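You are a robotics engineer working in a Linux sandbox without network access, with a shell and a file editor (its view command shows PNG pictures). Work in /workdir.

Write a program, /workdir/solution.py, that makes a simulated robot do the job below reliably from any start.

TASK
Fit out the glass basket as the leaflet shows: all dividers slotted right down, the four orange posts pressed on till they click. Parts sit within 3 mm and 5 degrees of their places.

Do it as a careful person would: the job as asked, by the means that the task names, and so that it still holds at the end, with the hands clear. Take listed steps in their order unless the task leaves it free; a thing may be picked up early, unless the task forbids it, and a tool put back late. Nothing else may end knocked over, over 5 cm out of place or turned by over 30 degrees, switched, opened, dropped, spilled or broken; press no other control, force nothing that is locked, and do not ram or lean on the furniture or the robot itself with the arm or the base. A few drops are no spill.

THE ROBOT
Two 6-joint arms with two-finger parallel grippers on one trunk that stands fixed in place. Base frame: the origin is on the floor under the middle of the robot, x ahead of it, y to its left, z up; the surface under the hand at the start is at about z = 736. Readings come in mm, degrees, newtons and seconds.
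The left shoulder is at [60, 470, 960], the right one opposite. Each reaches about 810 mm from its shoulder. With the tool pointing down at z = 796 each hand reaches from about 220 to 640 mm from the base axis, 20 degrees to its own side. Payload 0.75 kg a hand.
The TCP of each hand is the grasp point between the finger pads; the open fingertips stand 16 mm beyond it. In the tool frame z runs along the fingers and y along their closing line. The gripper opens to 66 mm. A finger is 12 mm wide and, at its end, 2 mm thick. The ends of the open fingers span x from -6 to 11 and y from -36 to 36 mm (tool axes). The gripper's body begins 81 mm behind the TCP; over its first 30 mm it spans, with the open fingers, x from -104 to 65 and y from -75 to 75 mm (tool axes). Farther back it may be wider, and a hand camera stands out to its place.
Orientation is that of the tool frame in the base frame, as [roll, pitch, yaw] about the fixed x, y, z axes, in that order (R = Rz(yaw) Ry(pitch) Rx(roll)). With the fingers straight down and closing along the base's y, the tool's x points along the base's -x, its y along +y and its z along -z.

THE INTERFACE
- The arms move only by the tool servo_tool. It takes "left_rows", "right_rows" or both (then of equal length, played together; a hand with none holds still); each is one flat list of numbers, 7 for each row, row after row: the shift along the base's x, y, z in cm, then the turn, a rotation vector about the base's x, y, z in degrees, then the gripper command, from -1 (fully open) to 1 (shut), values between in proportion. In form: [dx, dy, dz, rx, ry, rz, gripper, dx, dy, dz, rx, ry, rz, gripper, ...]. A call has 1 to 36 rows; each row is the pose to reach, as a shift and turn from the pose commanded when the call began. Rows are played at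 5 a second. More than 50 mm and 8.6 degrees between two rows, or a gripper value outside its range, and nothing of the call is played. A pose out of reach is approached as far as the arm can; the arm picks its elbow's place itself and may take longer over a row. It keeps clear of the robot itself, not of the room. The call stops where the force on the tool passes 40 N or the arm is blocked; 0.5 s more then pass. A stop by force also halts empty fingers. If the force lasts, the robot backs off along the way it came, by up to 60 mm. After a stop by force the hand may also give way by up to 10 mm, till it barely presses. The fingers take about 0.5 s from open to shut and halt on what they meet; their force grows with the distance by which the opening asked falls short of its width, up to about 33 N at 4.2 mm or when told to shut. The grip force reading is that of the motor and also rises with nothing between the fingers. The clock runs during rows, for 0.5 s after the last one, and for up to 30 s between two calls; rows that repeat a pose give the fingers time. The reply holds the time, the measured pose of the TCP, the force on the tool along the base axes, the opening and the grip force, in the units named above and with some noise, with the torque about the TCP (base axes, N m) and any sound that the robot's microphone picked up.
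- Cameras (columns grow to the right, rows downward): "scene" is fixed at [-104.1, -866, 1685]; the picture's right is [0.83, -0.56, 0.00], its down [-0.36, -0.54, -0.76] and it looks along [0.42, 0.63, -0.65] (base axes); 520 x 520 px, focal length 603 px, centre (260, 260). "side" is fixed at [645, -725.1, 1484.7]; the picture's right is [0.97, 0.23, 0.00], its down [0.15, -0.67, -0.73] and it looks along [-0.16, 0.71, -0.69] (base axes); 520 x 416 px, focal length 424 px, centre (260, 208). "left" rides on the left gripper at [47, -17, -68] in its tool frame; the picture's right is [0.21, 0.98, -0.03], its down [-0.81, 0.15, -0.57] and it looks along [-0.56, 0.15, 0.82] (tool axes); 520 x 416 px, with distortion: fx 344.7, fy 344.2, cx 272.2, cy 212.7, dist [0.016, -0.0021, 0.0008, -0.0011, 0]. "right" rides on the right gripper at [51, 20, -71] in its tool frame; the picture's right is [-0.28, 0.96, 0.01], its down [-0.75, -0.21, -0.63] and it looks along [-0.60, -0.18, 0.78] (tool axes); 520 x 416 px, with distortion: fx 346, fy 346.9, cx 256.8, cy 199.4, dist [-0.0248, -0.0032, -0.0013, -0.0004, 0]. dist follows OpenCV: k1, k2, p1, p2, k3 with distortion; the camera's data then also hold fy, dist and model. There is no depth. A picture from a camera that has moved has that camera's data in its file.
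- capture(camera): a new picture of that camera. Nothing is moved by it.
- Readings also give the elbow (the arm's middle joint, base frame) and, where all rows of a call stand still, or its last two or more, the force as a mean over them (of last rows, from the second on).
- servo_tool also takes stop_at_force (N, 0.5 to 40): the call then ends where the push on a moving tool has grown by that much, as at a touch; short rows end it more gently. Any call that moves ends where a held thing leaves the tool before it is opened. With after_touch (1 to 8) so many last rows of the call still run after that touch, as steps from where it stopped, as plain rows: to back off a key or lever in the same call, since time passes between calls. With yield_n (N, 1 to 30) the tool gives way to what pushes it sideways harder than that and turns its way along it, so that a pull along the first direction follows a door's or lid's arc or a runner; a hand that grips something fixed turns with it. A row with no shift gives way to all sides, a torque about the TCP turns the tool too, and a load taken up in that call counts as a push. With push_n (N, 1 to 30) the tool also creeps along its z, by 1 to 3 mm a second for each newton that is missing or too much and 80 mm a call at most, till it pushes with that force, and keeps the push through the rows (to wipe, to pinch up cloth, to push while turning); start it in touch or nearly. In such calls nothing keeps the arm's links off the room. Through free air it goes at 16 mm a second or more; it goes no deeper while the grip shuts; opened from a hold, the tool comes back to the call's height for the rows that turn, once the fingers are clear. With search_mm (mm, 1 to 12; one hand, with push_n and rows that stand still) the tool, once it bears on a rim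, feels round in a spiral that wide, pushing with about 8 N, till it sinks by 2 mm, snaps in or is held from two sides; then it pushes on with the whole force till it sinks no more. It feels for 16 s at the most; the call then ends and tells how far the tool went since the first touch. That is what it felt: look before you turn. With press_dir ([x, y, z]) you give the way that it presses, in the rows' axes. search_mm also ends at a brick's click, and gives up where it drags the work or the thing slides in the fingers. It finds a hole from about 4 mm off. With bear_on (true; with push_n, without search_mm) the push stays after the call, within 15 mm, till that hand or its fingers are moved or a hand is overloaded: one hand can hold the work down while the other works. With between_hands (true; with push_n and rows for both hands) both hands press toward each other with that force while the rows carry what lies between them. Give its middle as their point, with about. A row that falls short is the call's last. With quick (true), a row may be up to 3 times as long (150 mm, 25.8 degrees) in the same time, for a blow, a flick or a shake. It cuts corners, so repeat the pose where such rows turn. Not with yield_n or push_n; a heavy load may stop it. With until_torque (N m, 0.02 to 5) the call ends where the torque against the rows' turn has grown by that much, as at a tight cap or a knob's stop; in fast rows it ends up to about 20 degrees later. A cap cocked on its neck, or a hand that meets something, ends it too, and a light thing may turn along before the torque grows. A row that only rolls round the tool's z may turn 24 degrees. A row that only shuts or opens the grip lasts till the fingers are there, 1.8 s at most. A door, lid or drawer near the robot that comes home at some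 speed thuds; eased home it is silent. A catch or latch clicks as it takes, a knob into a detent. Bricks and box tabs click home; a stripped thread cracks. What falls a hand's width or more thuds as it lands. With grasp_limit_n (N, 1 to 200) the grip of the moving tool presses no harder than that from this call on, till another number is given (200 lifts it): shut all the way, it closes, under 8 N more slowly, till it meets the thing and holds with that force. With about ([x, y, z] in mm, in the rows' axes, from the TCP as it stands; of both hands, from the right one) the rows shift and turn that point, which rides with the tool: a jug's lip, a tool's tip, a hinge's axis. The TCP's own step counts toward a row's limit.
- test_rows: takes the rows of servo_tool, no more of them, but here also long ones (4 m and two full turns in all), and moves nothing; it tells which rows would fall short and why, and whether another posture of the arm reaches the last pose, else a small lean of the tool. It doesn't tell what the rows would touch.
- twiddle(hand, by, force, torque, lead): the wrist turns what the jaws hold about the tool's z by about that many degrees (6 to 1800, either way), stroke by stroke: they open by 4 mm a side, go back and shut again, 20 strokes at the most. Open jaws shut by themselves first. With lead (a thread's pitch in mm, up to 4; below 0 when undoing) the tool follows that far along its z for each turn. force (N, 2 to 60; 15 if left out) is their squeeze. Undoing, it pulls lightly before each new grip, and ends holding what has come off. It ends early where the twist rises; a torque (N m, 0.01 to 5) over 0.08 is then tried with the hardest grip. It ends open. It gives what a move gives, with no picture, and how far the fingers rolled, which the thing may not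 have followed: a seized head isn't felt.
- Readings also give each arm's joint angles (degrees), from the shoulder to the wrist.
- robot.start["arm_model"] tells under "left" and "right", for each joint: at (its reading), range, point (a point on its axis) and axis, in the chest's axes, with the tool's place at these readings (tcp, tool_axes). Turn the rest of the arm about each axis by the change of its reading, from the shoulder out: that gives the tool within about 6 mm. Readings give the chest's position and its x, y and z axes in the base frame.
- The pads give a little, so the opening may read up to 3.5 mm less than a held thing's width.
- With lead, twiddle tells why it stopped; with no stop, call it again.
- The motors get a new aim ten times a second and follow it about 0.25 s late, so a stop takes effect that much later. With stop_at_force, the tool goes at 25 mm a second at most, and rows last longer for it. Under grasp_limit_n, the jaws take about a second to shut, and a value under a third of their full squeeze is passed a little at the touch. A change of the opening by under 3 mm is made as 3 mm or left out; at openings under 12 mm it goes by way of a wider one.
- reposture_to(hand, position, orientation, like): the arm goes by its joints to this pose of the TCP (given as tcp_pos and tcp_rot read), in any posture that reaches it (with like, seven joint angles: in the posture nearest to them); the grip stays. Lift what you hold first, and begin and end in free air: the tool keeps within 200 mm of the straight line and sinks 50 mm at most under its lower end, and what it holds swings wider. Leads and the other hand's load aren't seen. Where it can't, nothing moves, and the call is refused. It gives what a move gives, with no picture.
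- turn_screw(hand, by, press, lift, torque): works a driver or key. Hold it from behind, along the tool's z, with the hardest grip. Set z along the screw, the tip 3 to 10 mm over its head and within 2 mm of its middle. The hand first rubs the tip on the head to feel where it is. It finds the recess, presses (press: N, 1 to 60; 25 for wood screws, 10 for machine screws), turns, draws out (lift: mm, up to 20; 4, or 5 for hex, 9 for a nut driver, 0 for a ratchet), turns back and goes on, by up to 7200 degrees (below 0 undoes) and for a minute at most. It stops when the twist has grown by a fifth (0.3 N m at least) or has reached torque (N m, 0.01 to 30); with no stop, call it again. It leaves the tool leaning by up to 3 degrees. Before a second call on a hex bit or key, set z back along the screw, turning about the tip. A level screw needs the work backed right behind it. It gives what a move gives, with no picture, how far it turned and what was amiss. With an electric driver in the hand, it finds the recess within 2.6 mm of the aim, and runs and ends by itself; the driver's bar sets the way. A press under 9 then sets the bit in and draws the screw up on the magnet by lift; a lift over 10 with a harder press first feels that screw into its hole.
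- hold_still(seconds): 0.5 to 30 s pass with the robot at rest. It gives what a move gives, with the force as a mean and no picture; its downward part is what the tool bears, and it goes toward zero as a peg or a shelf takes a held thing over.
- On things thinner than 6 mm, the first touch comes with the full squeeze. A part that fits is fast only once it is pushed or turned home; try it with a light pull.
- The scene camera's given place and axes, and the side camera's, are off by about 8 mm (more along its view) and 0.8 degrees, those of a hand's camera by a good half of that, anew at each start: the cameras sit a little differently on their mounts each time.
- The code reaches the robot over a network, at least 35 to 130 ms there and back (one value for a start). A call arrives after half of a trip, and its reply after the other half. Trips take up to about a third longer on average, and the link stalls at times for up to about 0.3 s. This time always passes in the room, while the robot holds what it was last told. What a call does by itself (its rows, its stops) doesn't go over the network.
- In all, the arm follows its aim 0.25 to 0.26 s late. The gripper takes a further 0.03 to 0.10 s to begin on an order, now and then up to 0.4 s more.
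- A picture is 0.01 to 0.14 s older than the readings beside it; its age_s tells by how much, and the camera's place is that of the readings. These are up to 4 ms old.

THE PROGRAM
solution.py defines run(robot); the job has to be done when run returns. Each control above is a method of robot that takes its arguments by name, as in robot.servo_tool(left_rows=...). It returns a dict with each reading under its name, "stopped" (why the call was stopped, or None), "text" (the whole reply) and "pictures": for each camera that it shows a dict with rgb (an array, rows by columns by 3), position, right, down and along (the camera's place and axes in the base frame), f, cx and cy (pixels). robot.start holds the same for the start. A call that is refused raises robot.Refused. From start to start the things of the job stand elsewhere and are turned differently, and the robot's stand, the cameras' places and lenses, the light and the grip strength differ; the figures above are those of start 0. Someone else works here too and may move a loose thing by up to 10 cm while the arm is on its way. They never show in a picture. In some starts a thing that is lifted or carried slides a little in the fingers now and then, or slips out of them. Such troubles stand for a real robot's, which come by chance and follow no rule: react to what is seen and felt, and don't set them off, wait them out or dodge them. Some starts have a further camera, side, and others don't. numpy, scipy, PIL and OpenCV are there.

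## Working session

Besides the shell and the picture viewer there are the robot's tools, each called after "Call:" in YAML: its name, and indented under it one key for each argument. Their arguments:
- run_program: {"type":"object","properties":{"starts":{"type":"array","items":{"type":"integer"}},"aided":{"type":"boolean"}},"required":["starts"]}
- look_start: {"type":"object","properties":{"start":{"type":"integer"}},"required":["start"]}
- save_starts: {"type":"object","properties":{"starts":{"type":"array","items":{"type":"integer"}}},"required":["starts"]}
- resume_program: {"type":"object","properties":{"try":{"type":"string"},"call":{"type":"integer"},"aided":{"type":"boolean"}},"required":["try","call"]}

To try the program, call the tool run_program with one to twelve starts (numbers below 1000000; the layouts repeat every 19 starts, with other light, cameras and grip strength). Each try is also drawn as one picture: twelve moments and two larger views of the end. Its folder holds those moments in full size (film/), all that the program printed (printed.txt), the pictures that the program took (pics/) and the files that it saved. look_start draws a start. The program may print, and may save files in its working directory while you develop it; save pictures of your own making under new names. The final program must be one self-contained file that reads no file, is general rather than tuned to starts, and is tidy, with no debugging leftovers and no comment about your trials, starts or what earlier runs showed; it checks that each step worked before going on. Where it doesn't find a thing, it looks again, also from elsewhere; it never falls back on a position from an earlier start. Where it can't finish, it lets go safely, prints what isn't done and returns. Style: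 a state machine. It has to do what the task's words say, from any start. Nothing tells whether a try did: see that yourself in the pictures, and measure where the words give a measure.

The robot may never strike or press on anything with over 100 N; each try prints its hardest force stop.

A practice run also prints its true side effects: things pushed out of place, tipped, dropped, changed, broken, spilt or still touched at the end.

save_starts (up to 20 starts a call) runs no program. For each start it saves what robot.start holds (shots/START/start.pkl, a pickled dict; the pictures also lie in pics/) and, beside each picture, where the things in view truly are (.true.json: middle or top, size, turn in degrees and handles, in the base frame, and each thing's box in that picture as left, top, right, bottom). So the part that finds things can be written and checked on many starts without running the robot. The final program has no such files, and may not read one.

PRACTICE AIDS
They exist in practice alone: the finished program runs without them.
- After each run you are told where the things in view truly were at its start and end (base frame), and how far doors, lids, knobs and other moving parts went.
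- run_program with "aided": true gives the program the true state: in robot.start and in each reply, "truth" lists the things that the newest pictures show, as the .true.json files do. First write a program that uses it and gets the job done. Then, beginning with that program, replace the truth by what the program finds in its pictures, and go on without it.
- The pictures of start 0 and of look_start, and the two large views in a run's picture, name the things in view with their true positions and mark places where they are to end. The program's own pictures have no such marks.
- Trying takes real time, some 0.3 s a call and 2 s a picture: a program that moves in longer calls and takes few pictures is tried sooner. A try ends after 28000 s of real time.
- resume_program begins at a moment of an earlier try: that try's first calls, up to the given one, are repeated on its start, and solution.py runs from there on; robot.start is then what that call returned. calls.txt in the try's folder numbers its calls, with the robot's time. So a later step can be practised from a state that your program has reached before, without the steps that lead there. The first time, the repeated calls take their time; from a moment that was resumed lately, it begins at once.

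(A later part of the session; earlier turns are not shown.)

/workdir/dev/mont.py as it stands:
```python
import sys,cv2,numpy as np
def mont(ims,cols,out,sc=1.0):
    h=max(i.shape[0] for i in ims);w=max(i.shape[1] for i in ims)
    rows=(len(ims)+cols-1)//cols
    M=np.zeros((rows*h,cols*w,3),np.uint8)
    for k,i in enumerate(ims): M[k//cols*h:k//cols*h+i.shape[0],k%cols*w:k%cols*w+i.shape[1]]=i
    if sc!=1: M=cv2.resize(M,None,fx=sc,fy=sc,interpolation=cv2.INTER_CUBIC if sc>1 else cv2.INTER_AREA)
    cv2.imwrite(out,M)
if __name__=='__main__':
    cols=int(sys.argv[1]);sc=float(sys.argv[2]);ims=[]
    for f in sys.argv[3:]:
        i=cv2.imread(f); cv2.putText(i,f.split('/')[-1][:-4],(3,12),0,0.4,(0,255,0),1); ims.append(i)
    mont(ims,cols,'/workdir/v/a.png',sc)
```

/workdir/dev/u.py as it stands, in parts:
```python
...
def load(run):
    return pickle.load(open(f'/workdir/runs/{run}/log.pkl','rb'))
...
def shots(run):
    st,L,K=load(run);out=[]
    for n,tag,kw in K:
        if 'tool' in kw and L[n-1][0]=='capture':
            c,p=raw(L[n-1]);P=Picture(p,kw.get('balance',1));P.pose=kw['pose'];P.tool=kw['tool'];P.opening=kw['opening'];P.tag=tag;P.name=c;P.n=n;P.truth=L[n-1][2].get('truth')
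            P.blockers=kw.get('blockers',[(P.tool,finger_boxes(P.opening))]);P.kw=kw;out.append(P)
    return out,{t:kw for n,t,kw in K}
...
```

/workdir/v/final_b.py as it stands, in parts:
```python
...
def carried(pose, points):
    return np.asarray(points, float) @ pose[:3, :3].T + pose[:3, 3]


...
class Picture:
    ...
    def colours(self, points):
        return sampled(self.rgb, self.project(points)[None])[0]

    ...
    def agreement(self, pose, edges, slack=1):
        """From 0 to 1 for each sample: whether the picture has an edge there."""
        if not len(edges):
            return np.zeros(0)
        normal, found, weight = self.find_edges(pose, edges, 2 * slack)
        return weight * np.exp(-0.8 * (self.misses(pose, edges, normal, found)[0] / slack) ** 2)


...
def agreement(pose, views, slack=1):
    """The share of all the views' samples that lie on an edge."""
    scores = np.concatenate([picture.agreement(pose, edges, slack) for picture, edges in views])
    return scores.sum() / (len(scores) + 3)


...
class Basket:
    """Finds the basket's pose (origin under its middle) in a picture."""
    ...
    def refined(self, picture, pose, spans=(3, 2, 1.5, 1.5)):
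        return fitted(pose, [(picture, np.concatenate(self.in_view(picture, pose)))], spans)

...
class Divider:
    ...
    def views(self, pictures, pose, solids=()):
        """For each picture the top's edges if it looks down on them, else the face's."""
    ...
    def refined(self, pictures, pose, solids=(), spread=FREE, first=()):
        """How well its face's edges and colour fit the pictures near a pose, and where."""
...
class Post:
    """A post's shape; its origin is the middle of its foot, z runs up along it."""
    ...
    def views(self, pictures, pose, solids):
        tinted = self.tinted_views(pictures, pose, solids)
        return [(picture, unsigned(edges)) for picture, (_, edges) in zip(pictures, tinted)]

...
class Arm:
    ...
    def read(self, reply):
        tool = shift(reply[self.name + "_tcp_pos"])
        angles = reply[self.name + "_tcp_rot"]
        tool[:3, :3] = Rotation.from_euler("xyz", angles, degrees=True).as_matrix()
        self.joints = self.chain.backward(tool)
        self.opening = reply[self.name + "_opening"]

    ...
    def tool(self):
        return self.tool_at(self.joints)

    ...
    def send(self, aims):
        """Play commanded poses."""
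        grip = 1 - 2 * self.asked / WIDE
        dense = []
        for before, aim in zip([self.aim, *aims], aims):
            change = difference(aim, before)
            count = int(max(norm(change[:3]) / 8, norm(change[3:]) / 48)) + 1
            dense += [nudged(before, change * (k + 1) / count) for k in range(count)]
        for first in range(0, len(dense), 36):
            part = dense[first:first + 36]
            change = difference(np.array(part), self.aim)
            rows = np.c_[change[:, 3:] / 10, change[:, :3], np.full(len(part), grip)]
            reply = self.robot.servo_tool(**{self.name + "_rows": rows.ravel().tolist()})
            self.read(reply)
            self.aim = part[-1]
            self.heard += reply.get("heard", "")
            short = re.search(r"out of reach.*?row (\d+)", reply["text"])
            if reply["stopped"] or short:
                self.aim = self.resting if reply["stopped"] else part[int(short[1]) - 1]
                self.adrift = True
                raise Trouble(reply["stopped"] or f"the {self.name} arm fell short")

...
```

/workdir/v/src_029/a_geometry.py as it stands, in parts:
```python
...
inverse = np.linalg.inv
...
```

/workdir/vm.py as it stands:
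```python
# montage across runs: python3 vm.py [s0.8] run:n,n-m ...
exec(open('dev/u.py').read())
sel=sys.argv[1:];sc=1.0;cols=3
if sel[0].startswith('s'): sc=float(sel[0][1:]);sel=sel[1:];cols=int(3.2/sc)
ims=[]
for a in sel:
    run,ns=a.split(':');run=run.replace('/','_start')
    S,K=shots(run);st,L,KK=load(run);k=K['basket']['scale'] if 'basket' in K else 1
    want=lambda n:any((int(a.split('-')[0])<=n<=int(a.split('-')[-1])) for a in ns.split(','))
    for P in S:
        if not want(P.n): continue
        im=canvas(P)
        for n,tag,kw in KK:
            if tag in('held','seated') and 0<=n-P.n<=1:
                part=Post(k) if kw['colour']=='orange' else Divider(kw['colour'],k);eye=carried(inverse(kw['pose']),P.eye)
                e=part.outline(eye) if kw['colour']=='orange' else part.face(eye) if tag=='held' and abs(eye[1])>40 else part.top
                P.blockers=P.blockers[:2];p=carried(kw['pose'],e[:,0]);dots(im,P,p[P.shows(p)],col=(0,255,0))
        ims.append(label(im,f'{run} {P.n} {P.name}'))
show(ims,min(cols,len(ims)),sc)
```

```bash
cd /workdir && awk '/^\[377\]/{p=1} p' runs/029_start161/notes.txt | grep "entry\|press \|TROUBLE" | tr -s ' ' | cut -c1-50 | tr '\n' '|' | cut -c1-2200; cat > t42.py <<'EOF'
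exec(open('dev/u.py').read())
st,L,K=load(sys.argv[1].replace('/','_start'));a=sys.argv[2]
np.set_printoptions(precision=1,suppress=True,linewidth=200)
for n in range(int(sys.argv[3])-1,int(sys.argv[4])):
    name,kw,d=L[n]
    if name=='servo_tool' and a+'_rows' in kw:
        r=np.array(kw[a+'_rows']).reshape(-1,7)
        print(n+1,len(r),r[-1,:3]*10,d[a+'_tcp_pos'],d[a+'_tcp_rot'],d[a+'_force'],d[a+'_opening'],d[a+'_grip_force'])
EOF
echo; python3 t42.py 029/161 right 334 347;  python3 t42.py 029/161 right 366 379; python3 vm.py s0.7 029/161:336-337,340-341,344-345,376-377
```

```text
[377] entry [0.95 0.43] -11.75 -11.62|[378] TROUBLE pressing stopped in row 12 (right ha|[401] entry [1.21 0.26] -5.88 -5.73|[402] press 22 [1.7, 2.7, 21.9]|[405] entry [1.21 0.36] -11.71 -11.52|[406] press 34 [7.9, 7.4, 28.8]|[409] entry [1.3 1.63] -12.04 -11.78|[410] TROUBLE pressing stopped in row 12 (right ha|[433] entry [0.45 0.9 ] -2.17 -2.05|[434] press 22 [-0.3, 0.8, 26.4]|[437] entry [0.26 1.31] -11.57 -11.42|[438] press 34 [9.0, 9.4, 25.8]|[441] entry [0.87 0.43] -11.10 -10.93|[442] TROUBLE pressing stopped in row 11 (right ha|[467] entry [0.35 0.41] -7.44 -7.41|[468] press 22 [4.2, 4.1, 24.3]|[471] entry [1.21 0.37] -11.68 -11.53|[472] press 34 [6.1, 10.2, 34.2]|[475] entry [1.81 0.25] -11.48 -11.00|[476] press 46 [5.5, 5.4, 37.5]|[479] entry [1.59 1.2 ] -11.49 -11.05|[480] TROUBLE pressing stopped in row 11 (right ha|[505] entry [0.65 0.44] -7.09 -6.80|[506] press 22 [6.7, 9.4, 23.8]|[509] entry [1.01 0.37] -11.65 -11.48|[510] press 34 [4.7, 4.7, 30.9]|[513] entry [0.99 0.41] -11.47 -11.33|[514] TROUBLE pressing stopped in row 12 (right ha|[540] entry [1.04 0.37] -6.70 -6.55|[541] press 22 [-0.8, 1.3, 25.6]|[544] entry [0.18 0.56] -11.33 -11.28|[545] press 34 [6.8, 5.2, 31.3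]|[548] entry [0.54 0.32] -11.38 -11.37|[549] TROUBLE pressing stopped in row 12 (right ha|

334 1 [ 4.4  4.3 27.6] [592.0, 4.1, 847.0] [178.4, 50.6, -130.7] [-1.6, -1.4, -3.6] 19.2 32.4
335 3 [ -4.2  -3.4 -49.1] [592.2, 6.7, 840.5] [179.0, 51.4, -130.0] [-2.4, -2.6, 5.9] 19.2 33.2
338 12 [-17.8 -12.4 -68. ] [591.1, 3.9, 826.6] [178.6, 50.2, -130.3] [3.6, 1.4, 20.3] 19.2 33.1
339 3 [20.1 13.7 77.8] [591.1, 4.2, 827.0] [178.7, 50.1, -130.5] [-7.3, -4.4, -0.8] 19.2 32.4
342 12 [ -28.3  -19.8 -103.9] [590.2, 2.6, 819.7] [178.6, 49.7, -129.9] [3.3, 1.5, 28.8] 18.2 33.0
343 3 [27.7 18.7 96.9] [591.3, 4.4, 824.3] [178.5, 50.0, -129.9] [-8.6, -6.4, 0.2] 18.2 32.7
346 12 [ -42.1  -29.9 -138.1] [590.9, 3.9, 820.1] [178.8, 49.9, -129.4] [-0.7, -0.2, 4.0] 18.2 33.4
366 3 [  1.4  -0.5 -17.1] [585.4, 5.8, 836.3] [177.8, 49.7, -159.9] [1.4, 1.5, 2.5] 18.2 33.2
367 2 [  0.8   0.7 -10.7] [586.3, 6.0, 829.6] [178.1, 50.1, -159.6] [-5.2, -5.4, 5.1] 18.2 32.6
370 12 [-13.9 -16.2 -65.9] [585.9, 5.0, 819.1] [178.3, 49.9, -159.2] [-2.8, -2.1, 24.7] 18.2 32.8
371 3 [15.2 18.8 78.2] [585.4, 5.3, 819.5] [178.5, 50.0, -159.0] [0.1, -0.7, 1.8] 18.2 33.3
374 12 [ -22.   -25.5 -101.1] [586.2, 4.9, 818.7] [178.4, 50.2, -159.2] [3.0, 6.0, 34.8] 18.2 32.9
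375 3 [ 22.2  25.4 100.6] [584.6, 4.3, 819.5] [178.4, 50.3, -158.6] [0.4, -0.7, 0.4] 18.2 33.0
378 12 [ -32.   -37.  -134.7] [584.6, 4.2, 819.4] [178.5, 50.5, -159.4] [1.4, 2.8, 0.2] 18.2 32.9
```

View /workdir/v/a.png

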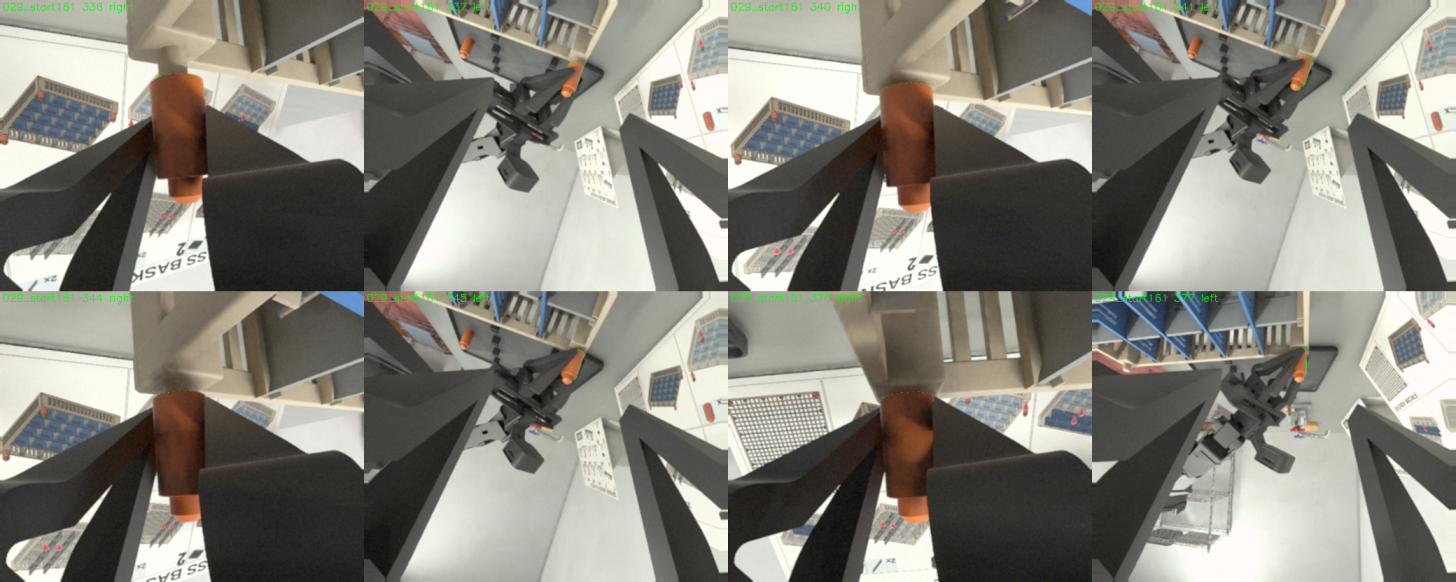

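```bash
cd /workdir && python3 - <<'EOF'
import glob,re,collections,numpy as np
nums=lambda s:[float(x) for x in re.findall(r'-?\d+\.?\d*(?:e-?\d+)?',s)]
C=collections.Counter();sl=[];sc=[]
for f in sorted(glob.glob('runs/0*/notes.txt')):
    if f[5:8] not in('016','021','025','027','029'): continue
    for sec in open(f).read().split('====')[1:]:
        if 'post' not in sec[:20]: continue
        p=re.findall(r'\] press (\d+)',sec);C[' '.join(p[:4])]+=1
        if f[5:8]>'024': sc+=[(float(x),f[5:17]) for x in re.findall(r'in fingers (\S+)',sec)]
        if len(p)>1:
            m=re.search(r'press 22.*?in fingers ([^\n]*)',sec,re.S);sl.append((f[14:17],nums(sec.split('plan')[1])[4],nums(m[1])[-1]))
print(C,sl);print(np.percentile([s for s,_ in sc],[1,3,10,50]),collections.Counter(r for s,r in sc if s<0.66))
EOF
awk '/far left post/{p=1} p' runs/029_start162/notes.txt | grep "====\|in fingers\|press \|entry" | tr -s ' ' | cut -c1-70 | tr '\n' '|'
```

```text
Counter({'22': 141, '22 34': 62, '': 8, '22 34 44': 3, '22 34 46': 2, '22 34 22 34': 1, '22 22 34': 1}) [('101', 45.0, -0.18), ('101', 25.0, 0.17), ('101', 25.0, 0.24), ('102', 25.0, -1.43), ('102', 25.0, 0.31), ('104', 15.0, -0.07), ('104', 25.0, 0.21), ('105', 40.0, -0.18), ('105', 25.0, -0.34), ('106', 25.0, -0.08), ('106', 25.0, -0.28), ('108', 25.0, 0.54), ('109', 25.0, 0.19), ('109', 25.0, 0.01), ('110', 15.0, 0.03), ('111', 25.0, -0.15), ('112', 30.0, -0.09), ('112', 25.0, 0.11), ('113', 40.0, 0.1), ('113', 25.0, -0.29), ('113', 25.0, 0.16), ('114', 35.0, 0.23), ('114', 25.0, 0.24), ('114', 20.0, 0.45), ('116', 25.0, -0.12), ('116', 25.0, 0.12), ('118', 25.0, 0.52), ('118', 25.0, -0.45), ('120', 25.0, -0.7), ('121', 25.0, -0.8), ('121', 25.0, -0.45), ('122', 25.0, -0.08), ('123', 15.0, -0.21), ('124', 25.0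, 0.16), ('125', 25.0, -0.18), ('126', 25.0, 0.22), ('127', 25.0, -0.17), ('127', 25.0, -0.24), ('128', 25.0, 0.5), ('129', 15.0, -0.09), ('130', 25.0, -0.22), ('131', 25.0, 0.22), ('132', 25.0, 1.53), ('132', 25.0, -0.17), ('135', 25.0, 0.04), ('139', 25.0, -0.5), ('147', 40.0, -0.09), ('147', 25.0, -0.54), ('148', 15.0, 0.2), ('149', 40.0, 0.9), ('150', 30.0, -0.21), ('152', 25.0, 0.13), ('153', 25.0, -0.1), ('153', 25.0, 0.12), ('154', 25.0, 0.15), ('154', 25.0, -0.3), ('155', 25.0, 0.22), ('156', 25.0, 0.11), ('156', 25.0, -0.52), ('157', 50.0, 0.01), ('157', 25.0, 0.23), ('158', 25.0, -0.12), ('159', 25.0, -0.16), ('159', 25.0, 0.33), ('160', 25.0, 0.33), ('160', 25.0, -0.33), ('161', 50.0, 3.16), ('162', 25.0, 0.77), ('163', 25.0, -0.28)]
[0.57   0.6163 0.76   0.84  ] Counter({'029_start162': 15})
[295] ==== far left post|[309] in fingers 0.83 2 [-0.07 -0.92 -0. -0.82 -0.26 1.33]|[314] in fingers 0.86 2 [-0.05 -0.33 -0. 0.47 0.07 -0.35]|[314] entry [1.1 0.35] -2.02 -1.77|[315] press 22 [-3.6, 0.5, 22.6]|[321] ==== far right post|[339] in fingers 0.57 18 [-0. 0.03 0. -0.07 -0.08 1.32]|[358] in fingers 0.57 18 [-0. 0.06 -0. -0.24 -0.05 1.59]|[377] in fingers 0.57 18 [-0. -0.03 -0. -0.41 -0.02 1.86]|[396] in fingers 0.57 18 [-0. -0.11 0. -0.37 0.09 1.5 ]|[415] in fingers 0.57 18 [-0. -0.07 0. -0.45 0.03 1.72]|[434] in fingers 0.63 18 [-0. -0.42 -0. -0.32 0.26 -0.94]|[439] in fingers 0.63 18 [-0. -0.03 -0. -0.25 0.06 0.21]|[439] entry [0.6 0.4] -8.03 -7.88|[440] press 22 [9.2, 4.7, 22.8]|[461] ==== near left post|[475] in fingers 0.82 2 [-0.1 -1.65 -0. 0.37 0.07 -0.31]|[479] in fingers 0.82 2 [ 0.05 1.45 -0. -0.76 -0.17 0.45]|[479] entry [1.19 1.15] -2.90 -2.52|[480] press 22 [5.6, -5.6, 17.1]|[486] ==== near right post|[501] in fingers 0.61 18 [ 0.01 6.35 -0. -0.07 0.06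 0.72]|[505] in fingers 0.63 18 [ 0. 0.06 0. -0.55 -0.08 0.17]|[505] entry [0.13 1.04] -2.14 -1.91|[506] press 22 [3.2, 4.5, 17.6]|[509] in fingers 0.42 18 [ 0. -0.06 0. 0.52 -0.01 0.77]|[528] in fingers 0.45 18 [-0.05 15.77 0.02 -4.72 0.52 2.33]|[547] in fingers 0.46 18 [-0.02 11.92 0. -3.15 -0.13 0.92]|[566] in fingers 0.62 18 [ 0.01 0.1 -0. -0.59 -0.31 0.36]|[572] in fingers 0.60 18 [-0.01 0.04 0. -0.15 0.18 0.16]|[572] entry [0.09 0.32] -8.72 -8.61|[573] press 22 [4.8, 7.8, 20.0]|[576] in fingers 0.64 18 [-0.02 -0.24 0. 0.25 0.1 -0.22]|[576] entry [0.42 0.83] -14.13 -13.75|[577] press 34 [2.0, 3.5, 25.8]|
```

```bash
cd /workdir && python3 vm.py s0.7 029/162:338-339,433-434,508-509,527-528; cat > t43.py <<'EOF'
exec(open('dev/u.py').read())
S,K=shots('029_start162');st,L,KK=load('029_start162');k=K['basket']['scale'];post=Post(k);P={p.n:p for p in S}
H={n:kw for n,t,kw in KK if t=='held'}
for n,m in((339,434),(434,434),(501,501),(509,505),(528,566),(566,566)):
    own,other=P[n-1],P[n];pose=own.tool@inverse(P[m-1].tool)@H[m]['pose'];sol=[(H[m]['basket'],Basket(k).boxes)]
    pose,sc=post.refined([own,other],pose,(.2,1.5,1e-3,3,.5,3),sol,rough=())
    print(n,np.array(sc),[round(agreement(pose,[v],s),2) for v,s in zip(post.views([own,other],pose,sol),(2,1))],[len(v[1]) for v in post.views([own,other],pose,sol)],own.colours(carried(pose,[8*Z,20*Z])).round().tolist(),other.colours(carried(pose,[8*Z])).round())
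EOF
python3 t43.py
```

```text
339 [0.25 0.9 ] [np.float64(0.25), np.float64(0.88)] [1, 26] [[99.0, 46.0, 17.0], [88.0, 41.0, 14.0]] [[105.  52.  21.]]
434 [0.4  0.88] [np.float64(0.38), np.float64(0.86)] [2, 23] [[104.0, 50.0, 19.0], [91.0, 45.0, 17.0]] [[111.  53.  20.]]
501 [0.4 0.9] [np.float64(0.39), np.float64(0.79)] [2, 28] [[74.0, 30.0, 6.0], [60.0, 21.0, 5.0]] [[91. 39. 11.]]
509 [0.   0.88] [np.float64(0.0), np.float64(0.79)] [0, 21] [[65.0, 22.0, 5.0], [72.0, 28.0, 6.0]] [[55. 35. 26.]]
528 [0.   0.93] [np.float64(0.0), np.float64(0.86)] [0, 41] [[84.0, 38.0, 15.0], [81.0, 37.0, 15.0]] [[180.  95.  40.]]
566 [0.4  0.92] [np.float64(0.4), np.float64(0.78)] [2, 33] [[85.0, 38.0, 15.0], [79.0, 36.0, 14.0]] [[214. 108.  38.]]
```

View /workdir/v/a.png

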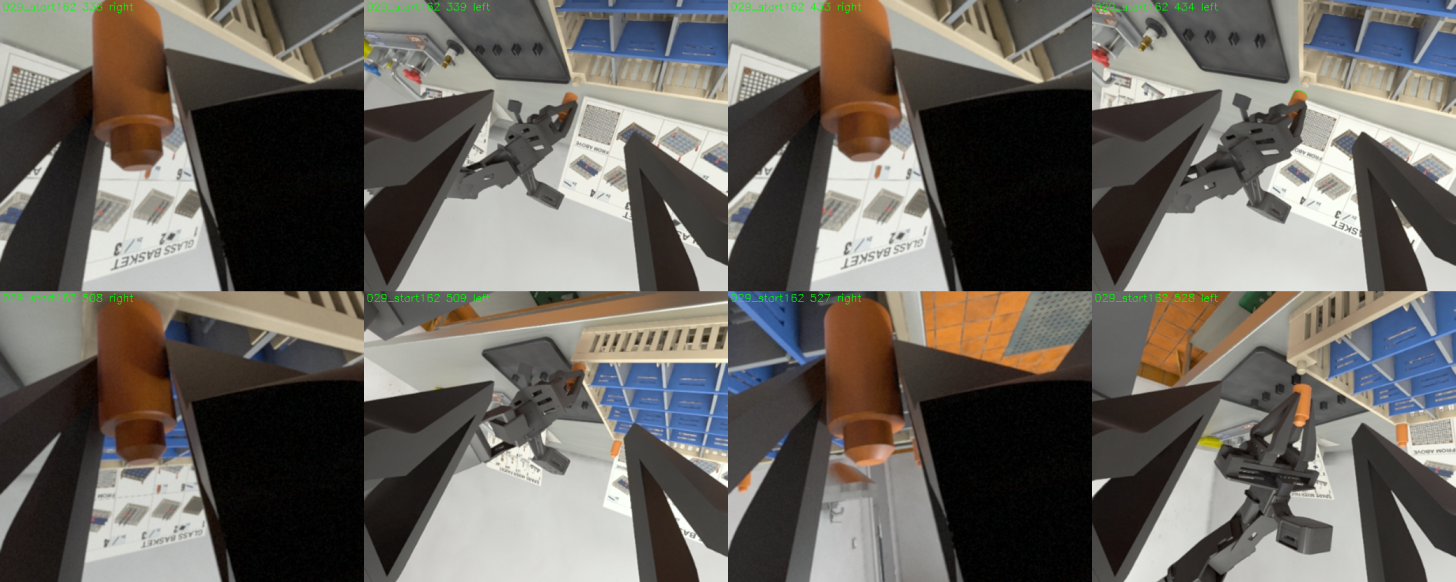

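```bash
cd /workdir && wc -l src/*.py && cat src/f_job.py
```

```text
   161 src/a_geometry.py
   231 src/b_picture.py
   189 src/c_basket.py
   498 src/d_parts.py
   279 src/e_arm.py
   696 src/f_job.py
  2054 total
# --------------------------------------------------------------------------
# Planning: which part, by which hand and with which grip, for each step
# --------------------------------------------------------------------------

EASY = 0.92                     # the most strain that a plan may ask of an arm
TABLE = np.array([[[-2000, -2000, -100], [2000, 2000, 0]]])
Plan = collections.namedtuple("Plan", "cost arm grip part")


class Step:
    """A part that the leaflet asks for, and its seat in the basket's frame."""

    def __init__(self, name, part, seat, at_home=False):
        self.name, self.part, self.seat, self.at_home = name, part, seat, at_home


def leaflet_steps(scale):
    """Grey dividers from left to right, blue ones from near to far, then the posts.

    The near posts are pressed only with the basket at its own place, wholly on the table.
    """
    top = (DIVIDER_SEAT + HEIGHT) * Z
    return ([Step(f"grey divider {k + 1} from the left", Divider("grey", scale),
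                  shift((top - slot * Y) * scale)) for k, slot in enumerate(SLOTS)]
            + [Step(f"blue divider {k + 1} from the front", Divider("blue", scale),
                    shift((top + slot * X) * scale) @ turn(Z, 90)) for k, slot in enumerate(SLOTS)]
            + [Step(f"{depth} {side} post", Post(scale),
                    shift(np.array([x * PEG, y * PEG, POST_SEAT]) * scale), x < 0)
               for depth, x in (("far", 1), ("near", -1))
               for side, y in (("left", 1), ("right", -1))])


def easiest(arm, part, pose, hold, rise=70):
    """The strain and the tool's pose for a hold on a part, which may be turned as it fits."""
    options = []
    for spin in turn(Z, part.spins):
        tool = pose @ spin @ hold
        outward = wrapped(heading(-tool[:3, 0]) - heading(tool[:3, 3] - arm.chain.shoulder))
        if abs(outward) < 125:
            strain = max(arm.strain(tool, part.sink), arm.strain(raised(tool, rise)))
            options.append((strain ** 2 + (strain > EASY) + abs(outward) / 200, strain, tool))
    return cheapest(options)[1:] if options else (np.inf, pose @ hold)


@functools.cache
def room_between(grip, other):
    """The gap between two hands that hold a divider together."""
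    return max(gap(hand_balls(grip.pose), hand_balls(spin @ other.pose))
               for spin in turn(Z, Divider.spins))


def regrips(pick, put):
    """How often a part has to be gripped anew to get from the one grip to the other."""
    if put.arm is pick.arm and put.grip is pick.grip:
        return 0
    if isinstance(pick.part, Post):
        return 2 if pick.part.fallen else np.inf
    return 2 if put.arm is pick.arm else 1 if room_between(pick.grip, put.grip) > 15 else 3


def meeting_place(giver, held, hold, height):
    """The strain and a divider's pose at which both hands, each from its side, have these holds."""
    _, y, z = -(held + hold)[:3, 2]
    roll = turn(X, heading([z, y]))
    wrists = [carried(roll @ tool, -giver.chain.hand * Z) for tool in (held, hold)]
    bearing = turn(Z, 90 * giver.side - heading(wrists[0] - wrists[1])) @ roll
    poses = (shift([x, y, height]) @ turn(X, tilt) @ bearing
             for x in (400, 350, 450) for y in (0, 40, -40) for tilt in (0, 8, -8))
    return cheapest((max(giver.strain(pose @ held), giver.other.strain(pose @ hold)), pose)
                    for pose in poses)


def pickings(arms, parts, solids, colours):
    """The ways to take the parts of these colours; touching another thing costs much."""
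    for part in (part for part in parts if part.colour in colours):
        around = solids + [(other.pose, other.boxes) for other in parts if other is not part]
        for arm, grip in itertools.product(arms, part.picks):
            strain, tool = easiest(arm, part, part.pose, grip.pose, 100)
            if strain < EASY and abs(tool[2, 1]) < 0.7:
                lack = sum(max(0, 3 - clearance(carried(backed(tool, distance),
                                                        hand_points(grip.opening)), around))
                           for distance in (0, 12, 24))
                if lack < 13:
                    yield Plan(grip.cost + strain ** 2 + (lack / 3) ** 2, arm, grip, part)


def placings(arms, step, basket):
    """The ways to put a step's part in, with the basket at this pose."""
    for arm, grip in itertools.product(arms, step.part.puts):
        strain, _ = easiest(arm, step.part, basket @ step.seat, grip.pose)
        if strain < EASY:
            yield Plan(grip.cost + strain ** 2, arm, grip, step.part)


def offers(arms, step, basket, picks):
    """For each part its cheapest plan for the step."""
    puts, plans = list(placings(arms, step, basket)), []
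    for pick in picks:
        cost = min((put.cost + 2 * regrips(pick, put) for put in puts), default=np.inf)
        way = norm(pick.part.pose[:3, 3] - carried(basket, step.seat[:3, 3]))
        if cost < np.inf:
            plans.append(pick._replace(cost=pick.cost + cost + (way / 500) ** 2))
    return {plan.part: plan for plan in sorted(plans, key=lambda plan: -plan.cost)}


def schedule(arms, steps, basket, home, picks):
    """For each step a plan or None, with the parts shared out at least cost, fallen ones last."""
    result = []
    for colour, like in itertools.groupby(steps, lambda step: step.part.colour):
        fitting = [pick for pick in picks if pick.part.colour == colour]
        tables = [offers(arms, step, home if step.at_home else basket, fitting) for step in like]
        parts = [*dict.fromkeys(pick.part for pick in fitting), *[None] * len(tables)]
        shares = ([table.get(part) for table, part in zip(tables, order)]
                  for order in itertools.permutations(parts, len(tables)))
        result += min(shares, key=lambda plans: ([plan is None for plan in plans],
                                                 [plan.part.fallen for plan in plans if plan],
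                                                 sum(plan.cost for plan in plans if plan)))
    return result


# --------------------------------------------------------------------------
# The job
# --------------------------------------------------------------------------

TRAVEL = 140.0                  # everything travels at least this high over the table
SHOVE = 25.0                    # the work itself slides the basket by less, from look to look
DRAG = 7.0                      # the sliding basket trails the hand's aim by about this much
PATIENCE = 7                    # so many troubles in one step end the job
WORK = np.array([480.0, 0.0, 738.0])        # where the first look goes
CALIBRATION_VIEWS = (           # eye and target from the basket's middle, spin; for the left arm
    ([-200, 230, 440], [0, 0, 0], 0), ([-60, 300, 330], [0, 30, 0], -35),
    ([-120, 250, 240], [-10, 30, 0], 35), ([-90, 90, 360], [-30, 30, 0], -50),
    ([-100, 100, 250], [-40, 60, 0], 0), ([-110, 110, 350], [-20, 20, 0], 50),
    ([-250, 60, 250], [-20, 20, 0], -35), ([-290, 40, 340], [-30, 0, 0], 30),
    ([-220, 220, 300], [-20, 20, 0], 0))
SCAN_VIEWS = (                  # eye and target from the middle of a stretch of the table
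    ([-150, -70, 380], [-130, -30, 60]), ([-150, 70, 380], [-130, 30, 60]),
    ([-10, 60, 360], [10, 30, 60]), ([-10, -60, 360], [10, -30, 60]))


class Job:
    """The state machine: each state is a method that gives the next one."""

    def __init__(self, robot):
        self.arms = left, right = Arm(robot, "left"), Arm(robot, "right")
        left.other, right.other = right, left
        self.basket = Basket(0.97)
        self.pose = self.table = shift(WORK)        # the basket's pose: now, and when first seen
        self.drawn = NONE                           # how far this program has slid the basket
        self.steps = leaflet_steps(1)               # the steps still to do
        self.parts = []                             # the loose parts
        self.stands = []                            # where the posts stood at first
        self.basket_scans, self.tray_scans = [], []
        self.plan = self.goal = None
        self.calibrated, self.troubles = False, 0

    @property
    def seat(self):
        return self.pose @ self.steps[0].seat

    @property
    def home(self):
        return shift(-self.drawn) @ self.pose

    @property
    def holder(self):
        return next((arm for arm in self.arms if arm.load), None)

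    @property
    def missing(self):
        """Whether too few parts of the kind that is due have been found."""
        wanted = [step.part.colour for step in self.steps]
        found = [part.colour for part in self.parts]
        return any(found.count(colour) < wanted.count(colour) for colour in wanted[:1])

    @property
    def clicked(self):
        return any(sound in arm.heard for arm in self.arms for sound in ("snap", "click"))

    @property
    def solids(self):
        return [(self.pose, TABLE), *self.basket.solids(self.pose)]

    @property
    def crowd(self):
        return self.solids + [(part.pose, part.boxes) for part in self.parts]

    @property
    def aside(self):
        """After each trouble, looks are taken from somewhere else."""
        return min(self.troubles, 2) * 25 * turn(Z, 140 * self.troubles)[:3, 0]

    # ---- moves ----

    def aloft(self, arm, tool):
        return raised(tool, max(0, self.pose[2, 3] + TRAVEL - arm.lowest(tool)))

    def rise(self, arm):
        target = self.aloft(arm, arm.tool)
        if target[2, 3] > arm.tool[2, 3] + 5:
            arm.slide(target, 15)

    def travel(self, arm, target):
        """Go up, across and down to the target."""
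        above = self.aloft(arm, target)
        self.rise(arm)
        arm.asked = 0 if arm.load else WIDE
        arm.swing(above)
        if above[2, 3] > target[2, 3]:
            arm.slide(target, 15)

    def park(self, arm):
        spot = [340, self.table[1, 3] + 370 * arm.side, 1000]
        target = self.aloft(arm, hand_pose(spot, -15 * arm.side, 5))
        if norm(arm.tool[:3, 3] - target[:3, 3]) > 30:
            self.travel(arm, target)

    def watch(self, arm, points, normal):
        """Have this arm look down at points near the other hand, along about the normal."""
        others, middle = arm.other.balls(arm.other.tool), points.mean(0)
        options = []
        for bearing, slope, distance, spin in itertools.product(
                range(50, 190, 10), (30, 42, 54), (290, 350, 420), (0, 20, -20)):
            way = (turn(Z, bearing * arm.side) @ turn(Y, -slope))[:3, 0]
            tool = arm.looking(middle + distance * way + self.aside, middle, spin)
            crowding = max(0, 1 - (gap(arm.balls(tool), others) - 50) / 100)
            options.append((max(arm.strain(tool), crowding) ** 4 + distance / 500 + abs(spin) / 400
                            - abs(way @ normal), tool))
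        options.sort(key=lambda option: option[0])
        _, tool = cheapest((cost - 2 * arm.would_see(tool, points), tool)
                           for cost, tool in options[:60])
        self.travel(arm, tool)

    def take(self, arm, part, pose, hold, width):
        """Come down on a part, which is at pose(), and shut the fingers on it."""
        tool = pose() @ hold
        arm.slide(backed(tool, 46), 8)
        arm.settle(backed(tool, 46), 2)
        if part.fallen:
            arm.slide(backed(tool, 14), 10)
            arm.settle(backed(tool, 14), 0.8, lever=50)
        arm.slide(tool, 10, free=not part.fallen)
        if not part.fallen:
            arm.settle(tool, 1.2, tries=3)
        note('at part', difference(arm.tool, tool))
        miss = carried(inverse(arm.tool) @ pose(), hold[:3, 3])
        arm.set_fingers(0, 4)
        note('shut', arm.opening, difference(arm.tool, tool))
        if not arm.holds or abs(arm.opening - width) > 5:
            raise Trouble("the fingers missed the part")
        arm.load, arm.other.load = copy.copy(self.steps[0].part), None
        arm.load.pose, arm.load.in_hand = part.pose, shift(miss * [1, 0, 1]) @ inverse(hold)

    def let_go(self, arm):
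        if arm.asked == 0:
            arm.set_fingers(min(arm.opening + 14, WIDE))
        arm.load = None
        self.rise(arm)

    # ---- looks ----

    def sight(self, arm, known):
        """Look at the empty basket; gives a sight for calibrate and the pose seen, or None."""
        picture = arm.photograph()
        guess = self.pose if known else self.basket.spotted(picture, shift(WORK))
        seen = self.basket.sought(picture, guess)
        note(arm.name, 'sight', None if seen is None else difference(seen, guess))
        if seen is None:
            return None
        tints = self.basket.rim_tints(picture, seen, self.basket.in_view(picture, seen)[1])
        arm.balance = arm.balance * (BEIGE / np.median(tints, 0)) ** 0.5
        camera = inverse(seen) @ picture.pose
        camera[:3, 3] /= self.basket.scale
        return (arm, picture.joints, camera), seen

    def scan(self, arm, middle):
        """Pictures from above of the stretch of the table around a pose."""
        self.park(arm.other)
        pictures = []
        for eye, target in SCAN_VIEWS:
            self.travel(arm, arm.viewpoint(*carried(middle, [eye + self.aside, target]),
                                           yaw=heading(middle[:3, 0])))
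            pictures.append(arm.photograph())
        return pictures

    def follow_basket(self, pictures):
        pictures = [picture.behind([(self.seat, step.part.boxes) for step in self.steps[:1]])
                    for picture in pictures]
        pose = self.basket.followed(pictures, self.pose)
        if pose is None:
            raise Trouble("the basket is not in sight")
        note('basket', difference(pose, self.pose)[2:5])
        keep('followed', before=self.pose, pose=pose, contents=list(self.basket.contents), blockers=[p.blockers for p in pictures])
        way = pose[:3, 3] - self.pose[:3, 3]
        self.pose, self.drawn = pose, self.drawn + way * (norm(way) < SHOVE)

    def look_at_load(self, arm):
        """Measure how the part lies in the hand; gives both hands' pictures."""
        if not arm.holds:
            raise Trouble("the part has left the hand")
        pictures = arm.photograph(), arm.other.photograph()
        pose = arm.load.in_fingers(*pictures, arm.tool, [(self.pose, self.basket.boxes)])
        if pose is None:
            raise Trouble("the part in the hand is not in sight")
        arm.load.in_hand = inverse(arm.tool) @ pose
        keep('held', pose=pose, colour=arm.load.colour, basket=self.pose)
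        return [picture.behind([(pose, arm.load.boxes)]) for picture in pictures]

    def check_hold(self, arm):
        """Make sure that the part still lies in the hand so that it can be put in."""
        self.follow_basket(self.look_at_load(arm))
< truncated lines 320-403 >
...sights.append(found[0])
                    self.pose, scale, misses = calibrate(self.arms, sights, found[1],
                                                         self.basket.scale)
                    self.table, self.basket = self.pose, Basket(scale)
        note('cal', self.pose[:3, 3], heading(self.pose[:3, 0]), self.basket.scale * 354.6, misses)
        for a in self.arms: note(a.offsets, difference(a.camera, a.mount), a.balance)
        keep('basket', pose=self.pose, scale=self.basket.scale)
        good = [sight[0] for sight, miss in zip(sights, misses) if miss < 2]
        if min(good.count(left), good.count(right)) < 5 or misses[-1] > 4:
            raise Trouble("the sights of the basket are too few or disagree")
        self.steps, self.troubles = leaflet_steps(self.basket.scale), 0
        self.calibrated = True
        return self.surveying

    def surveying(self):
        """Find the parts that stand on both sides of the basket."""
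        self.parts, self.tray_scans = [], []
        for arm in self.arms:
            side = self.table @ shift([-10, 350 * arm.side, 0])
            self.tray_scans.append(self.scan(arm, side))
            pictures = [picture.behind([(self.pose, self.basket.bulk)])
                        for picture in self.tray_scans[-1]]
            self.parts += standing_dividers(pictures, side, self.basket.scale)
            self.parts += standing_posts(pictures, side, self.basket.scale)
        self.stands = self.stands or [part.pose[:3, 3] for part in self.parts
                                      if isinstance(part, Post)]
        note('found', [part.colour for part in self.parts])
        keep('survey', parts=[(p.colour, p.pose) for p in self.parts], basket=self.pose, contents=list(self.basket.contents))
        return self.searching if self.missing and self.basket_scans else self.choosing

    def searching(self):
        """A part is missing from the trays: see whether it is at its seat, or has fallen."""
        if self.is_home(sum(self.basket_scans, [])):
            return self.step_done()
        part = copy.copy(self.steps[0].part)
        if part.pose is None:
            part = fallen_part(part, self.basket_scans + self.tray_scans, self.pose, self.crowd)
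            if part is None:
                return self.choosing
        self.parts.append(part)
        over_basket = [(self.pose, self.basket.bulk * [0.97, 0.97, 2])]
        if clearance(carried(part.pose, [NONE, *part.corners]), over_basket) > 0:
            return self.searching if self.missing else self.choosing
        self.plan = cheapest(pickings(self.arms, [part], self.solids, [part.colour]))
        return self.picking

    def choosing(self):
        """Take the leaflet's next step, and choose the part, the hand and the grip for it."""
        if norm(self.drawn) > 20 and all(step.at_home for step in self.steps):
            self.goal = self.home
            return self.sliding_basket
        if not self.steps:
            return self.finishing
        if self.missing and self.troubles < 2:
            raise Trouble("a part is missing")
        note('====', self.steps[0].name)
        colours = [step.part.colour for step in self.steps]
        picks = list(pickings(self.arms, self.parts, self.solids, colours[:1]))
        like = self.steps[:colours.count(colours[0])]
        plans = schedule(self.arms, like, self.pose, self.home, picks)
        if None in plans:
            picks = list(pickings(self.arms, self.parts, self.solids, colours))

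            def lacks(pose):
                return [not plan for plan
                        in schedule(self.arms, self.steps, pose, self.home, picks)]

            self.goal = self.place_for_basket(lacks)
            if lacks(self.goal)[:len(like)] < [not plan for plan in plans]:
                return self.sliding_basket
        self.plan = plans[0]
        if self.plan is None:
            raise Trouble(f"no part is in reach for the {self.steps[0].name}")
        note('plan', self.plan.cost, self.plan.arm.name, self.plan.grip.pose[:3, 3], np.degrees(np.arcsin(self.plan.grip.pose[0, 2])), self.plan.part.pose[:3, 3])
        return self.picking

    def sliding_basket(self):
        """Draw the basket near by its front wall, or push it back to its place."""
        wall = np.array([-(INNER + OUTER) / 2, 0, RIM]) * self.basket.scale
        options = []
        for arm, lean in itertools.product(self.arms, range(0, 31, 10)):
            hold = hand_pose(wall - 6 * Z, -90 * arm.side, lean) @ shift(-4 * X)
            strain = max(arm.strain(raised(pose, rise) @ hold)
                         for pose in (self.pose, self.goal) for rise in (0, 90))
            options += [] if arm.load else [(strain + lean / 200, arm, hold)]
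        _, arm, hold = cheapest(options)
        note('slide basket', difference(self.goal, self.pose), arm.name, _)
        self.park(arm.other)
        self.travel(arm, raised(self.pose @ hold, 60))
        if not arm.other.load:
            self.watch(arm.other, carried(self.pose, self.basket.rims[::20, 0]), self.pose[:3, 1])
        self.follow_basket([arm.photograph() for arm in self.arms if not arm.load])
        arm.asked = 30
        arm.settle(raised(self.pose @ hold, 40), 2)
        arm.slide(self.pose @ hold, 10)
        arm.set_fingers(0, 4)
        note('wall', arm.opening)
        if not arm.holds:
            raise Trouble("the fingers missed the basket's wall")
        home, way = self.home, self.goal[:3, 3] - self.pose[:3, 3]
        try:
            arm.slide(shift(DRAG * way / (norm(way) + 1)) @ self.goal @ hold, 5, free=False)
            arm.follow([arm.joints], free=False)
        finally:
            slid = levelled(arm.tool @ inverse(hold))
            self.pose = raised(slid, home[2, 3] - slid[2, 3])
            self.drawn = self.pose[:3, 3] - home[:3, 3]
        self.let_go(arm)
        self.follow_basket([arm.photograph() for arm in self.arms if not arm.load])
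        note('off goal', difference(self.pose, self.goal))
        self.drawn = self.pose[:3, 3] - home[:3, 3]
        if norm(self.goal[:3, 3] - self.pose[:3, 3]) > 0.8 * norm(way):
            raise Trouble("the basket has hardly moved")
        return self.carrying if self.holder else self.choosing

    def picking(self):
        """Look at the part from close by, grip it and lift it clear."""
        _, arm, grip, part = self.plan
        _, tool = easiest(arm, part, part.pose, grip.pose, 100)
        part.pose = tool @ inverse(grip.pose)
        self.park(arm.other)
        back = 20 * isinstance(part, Post)
        self.travel(arm, tool @ shift([back, 0, (75 - back * tool[2, 0]) / tool[2, 2]]))
        self.parts.remove(part)
        pose = part.followed(arm.photograph().behind(self.crowd if part.fallen else []))
        if pose is None and (part.fallen or self.troubles < 2):
            raise Trouble("the part is no longer where it was")
        part.pose = part.pose if pose is None else pose
        arm.asked = grip.opening
        self.take(arm, part, lambda: part.pose, grip.pose, grip.width)
        if isinstance(part, Post) and norm(part.pose[:3, 3] - self.seat[:3, 3]) < 10:
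            self.watch(arm.other, carried(self.seat, part.corners), tool[:3, 1])
            return self.pressing
        arm.slide(backed(arm.tool, 30), 6, free=False)
        self.rise(arm)
        return self.carrying

    def carrying(self):
        """See whether the hand can put its part in, the way it holds it."""
        arm, part = self.holder, self.holder.load
        if not arm.holds:
            raise Trouble("the part has left the hand")
        if self.approach() is not None:
            return self.slotting if isinstance(part, Divider) else self.pegging

        def lacks(pose):
            return not any(placings(self.arms, self.steps[0], pose))

        if lacks(self.pose):
            self.goal = self.place_for_basket(lacks)
            return self.sliding_basket
        if isinstance(part, Divider):
            return self.handing_over
        arm.load = self.post_put_aside()
        return self.setting_down

    def handing_over(self):
        """Pass the divider to the other hand, in the air."""
        giver, taker, part = self.holder, self.holder.other, self.holder.load
        held = inverse(part.in_hand)
        grips = ([(put.cost, put.grip) for put in placings([taker], self.steps[0], self.pose)]
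                 or [(grip.cost + grip.pose[0, 3] / 50, grip) for grip in part.puts])
        options = []
        for spin in turn(Z, part.spins):
            holds = ((cost, spin @ grip.pose) for cost, grip in grips)
            cost, hold = cheapest(
                (cost + max(0, 30 - gap(hand_balls(held), hand_balls(hold))) / 20, hold)
                for cost, hold in holds)
            strain, meeting = meeting_place(giver, held, hold, self.pose[2, 3] + 230)
            options.append((cost + strain ** 4, meeting, hold))
        _, meeting, hold = cheapest(options)
        note('meet', meeting[:3, 3], _, hold[:3, 3], np.degrees(np.arcsin(hold[0, 2])), gap(hand_balls(held), hand_balls(hold)), giver.strain(meeting @ held), taker.strain(meeting @ hold))
        self.park(taker)
        self.travel(giver, meeting @ held)
        self.watch(taker, carried(meeting, part.outer[::4, 0]), meeting[:3, 1])
        self.look_at_load(giver)
        taker.swing(backed(giver.tool @ part.in_hand @ hold, 60) @ shift(-30 * Z))
        taker.asked = 30
        self.take(taker, part, lambda: giver.tool @ part.in_hand, hold, part.size[1])
        giver.set_fingers(min(giver.opening + 27, WIDE))
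        giver.slide(backed(giver.tool, 40) @ shift(-30 * Z), 12)
        return self.carrying

    def slotting(self):
        """Lead the divider's ends into their guides, the farther one first, and lower it."""
        arm, part = self.holder, self.holder.load
        tool = self.approach()
        seat = inverse(self.pose) @ tool @ part.in_hand
        self.park(arm.other)
        self.travel(arm, raised(tool, part.entry + 32))
        around = carried(raised(self.seat, part.entry + 20), part.outer[::4, 0] * [1, 1, 1.4])
        self.watch(arm.other, around, self.seat[:3, 1])
        self.check_hold(arm)
        away = -np.sign(carried(inverse(part.in_hand), NONE)[0])

        def held(height, ahead=0.0, dip=0.0):
            """The tool's pose with the divider's foot at this height over the rim."""
            foot = shift(-part.size[2] * Z)
            return (self.pose @ seat @ foot @ shift([away * ahead, 0, part.entry + height])
                    @ turn(Y, away * dip) @ inverse(part.in_hand @ foot))

        arm.slide(held(15, -2, 2.8), 6)
        arm.settle(held(15, -2, 2.8), 1.5, lever=200)
        note('over slot', difference(arm.tool, held(15, -2, 2.8)))
        arm.follow([arm.joints_for(held(*stage)) for stage in (
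            (8, -2, 2.8), (2, -2, 2.8), (0, -2, 2.8), (0, 1.5, 2.8), (0, 1.5, 2.8), (-4, 1.5, 1.8),
            (-8, 1.5, 0.8), (-12, 0.5, 0))], free=False)
        self.check_entry(arm)
        arm.slide(held(-part.entry - 3 - 2 * self.troubles), 6, free=False)
        note('down', difference(arm.tool, held(-part.entry)), last(arm.name + '_force'))
        self.let_go(arm)
        arm.set_fingers(WIDE)
        return self.checking

    def pegging(self):
        """Set the post on its peg."""
        arm, part = self.holder, self.holder.load
        tool = self.approach()
        seat = inverse(self.pose) @ tool @ part.in_hand
        self.park(arm.other)
        self.travel(arm, raised(tool, part.entry + 20))
        self.watch(arm.other, carried(self.seat, part.corners), tool[:3, 1])
        self.check_hold(arm)
        tool = self.pose @ seat @ inverse(part.in_hand)
        arm.slide(raised(tool, part.entry + 5), 6)
        arm.settle(raised(tool, part.entry + 5), 0.8, lever=40)
        note('over peg', difference(arm.tool, raised(tool, part.entry + 5)))
        arm.slide(raised(tool, 6), 6, free=False)
        return self.pressing

    def pressing(self):
        """Press the post, ever harder, till it clicks."""
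        arm = self.holder
        tool = arm.tool
        for force in (22, 34, 46, 58, 70):
            if not self.clicked:
                self.check_entry(arm)
                arm.press(force)
        self.let_go(arm)
        self.travel(arm, arm.viewpoint(carried(tool, [70, 0, -190]), self.seat[:3, 3] + 20 * Z,
                                       yaw=heading(tool[:3, 1]) - 90))
        return self.checking

    def checking(self):
        """See that the part is home, now that the hand is off it."""
        pictures = [arm.photograph() for arm in self.arms]
        self.follow_basket(pictures)
        if not self.is_home(pictures):
            raise Trouble("the part is not home")
        return self.step_done()

    def setting_down(self):
        """Put the part back where it was taken from, or else leave it at its seat."""
        arm, part = self.holder, self.holder.load
        options = (easiest(arm, part, place, inverse(part.in_hand))
                   for place in (part.pose, raised(self.seat, part.entry)))
        _, tool = cheapest((max(strain, 1.1), tool) for strain, tool in options)
        self.park(arm.other)
        self.travel(arm, raised(tool, 30))
        arm.settle(raised(tool, 30), 1.5)
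        arm.slide(tool, 6, free=False)
        self.let_go(arm)
        return self.after_trouble()

    def recovering(self):
        """Get both hands clear and find the basket again; then go on from what there is."""
        for arm in self.arms:
            arm.ease_off()
            if self.clicked or not (arm.load and arm.holds):
                self.let_go(arm)
        for arm in sorted(self.arms, key=lambda arm: arm is self.holder):
            self.park(arm)
        if not self.calibrated:
            return self.calibrating
        self.basket_scans = [self.scan(arm, self.pose @ shift(90 * arm.side * Y))
                             for arm in self.arms if not arm.load]
        self.follow_basket(sum(self.basket_scans, []))
        return self.carrying if self.holder else self.surveying

    def finishing(self):
        """Leave with empty hands, clear of the work."""
        if self.holder and self.holder.holds and not self.clicked and self.troubles <= PATIENCE:
            self.setting_down()
        for arm in self.arms:
            arm.ease_off()
            self.let_go(arm)
        for arm in self.arms:
            self.park(arm)


def run(robot):
    job = Job(robot)
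    state = job.calibrating
    while state:
        try:
            state = state()
        except (Trouble, robot.Refused, ValueError, cv2.error) as trouble:
            print(f"{state.__name__}: {trouble}")
            note('TROUBLE', state.__name__, trouble, '' if isinstance(trouble, Trouble) else _tb.format_exc())
            state = job.after_trouble()
    for step in job.steps:
        print("Not done:", step.name)
```

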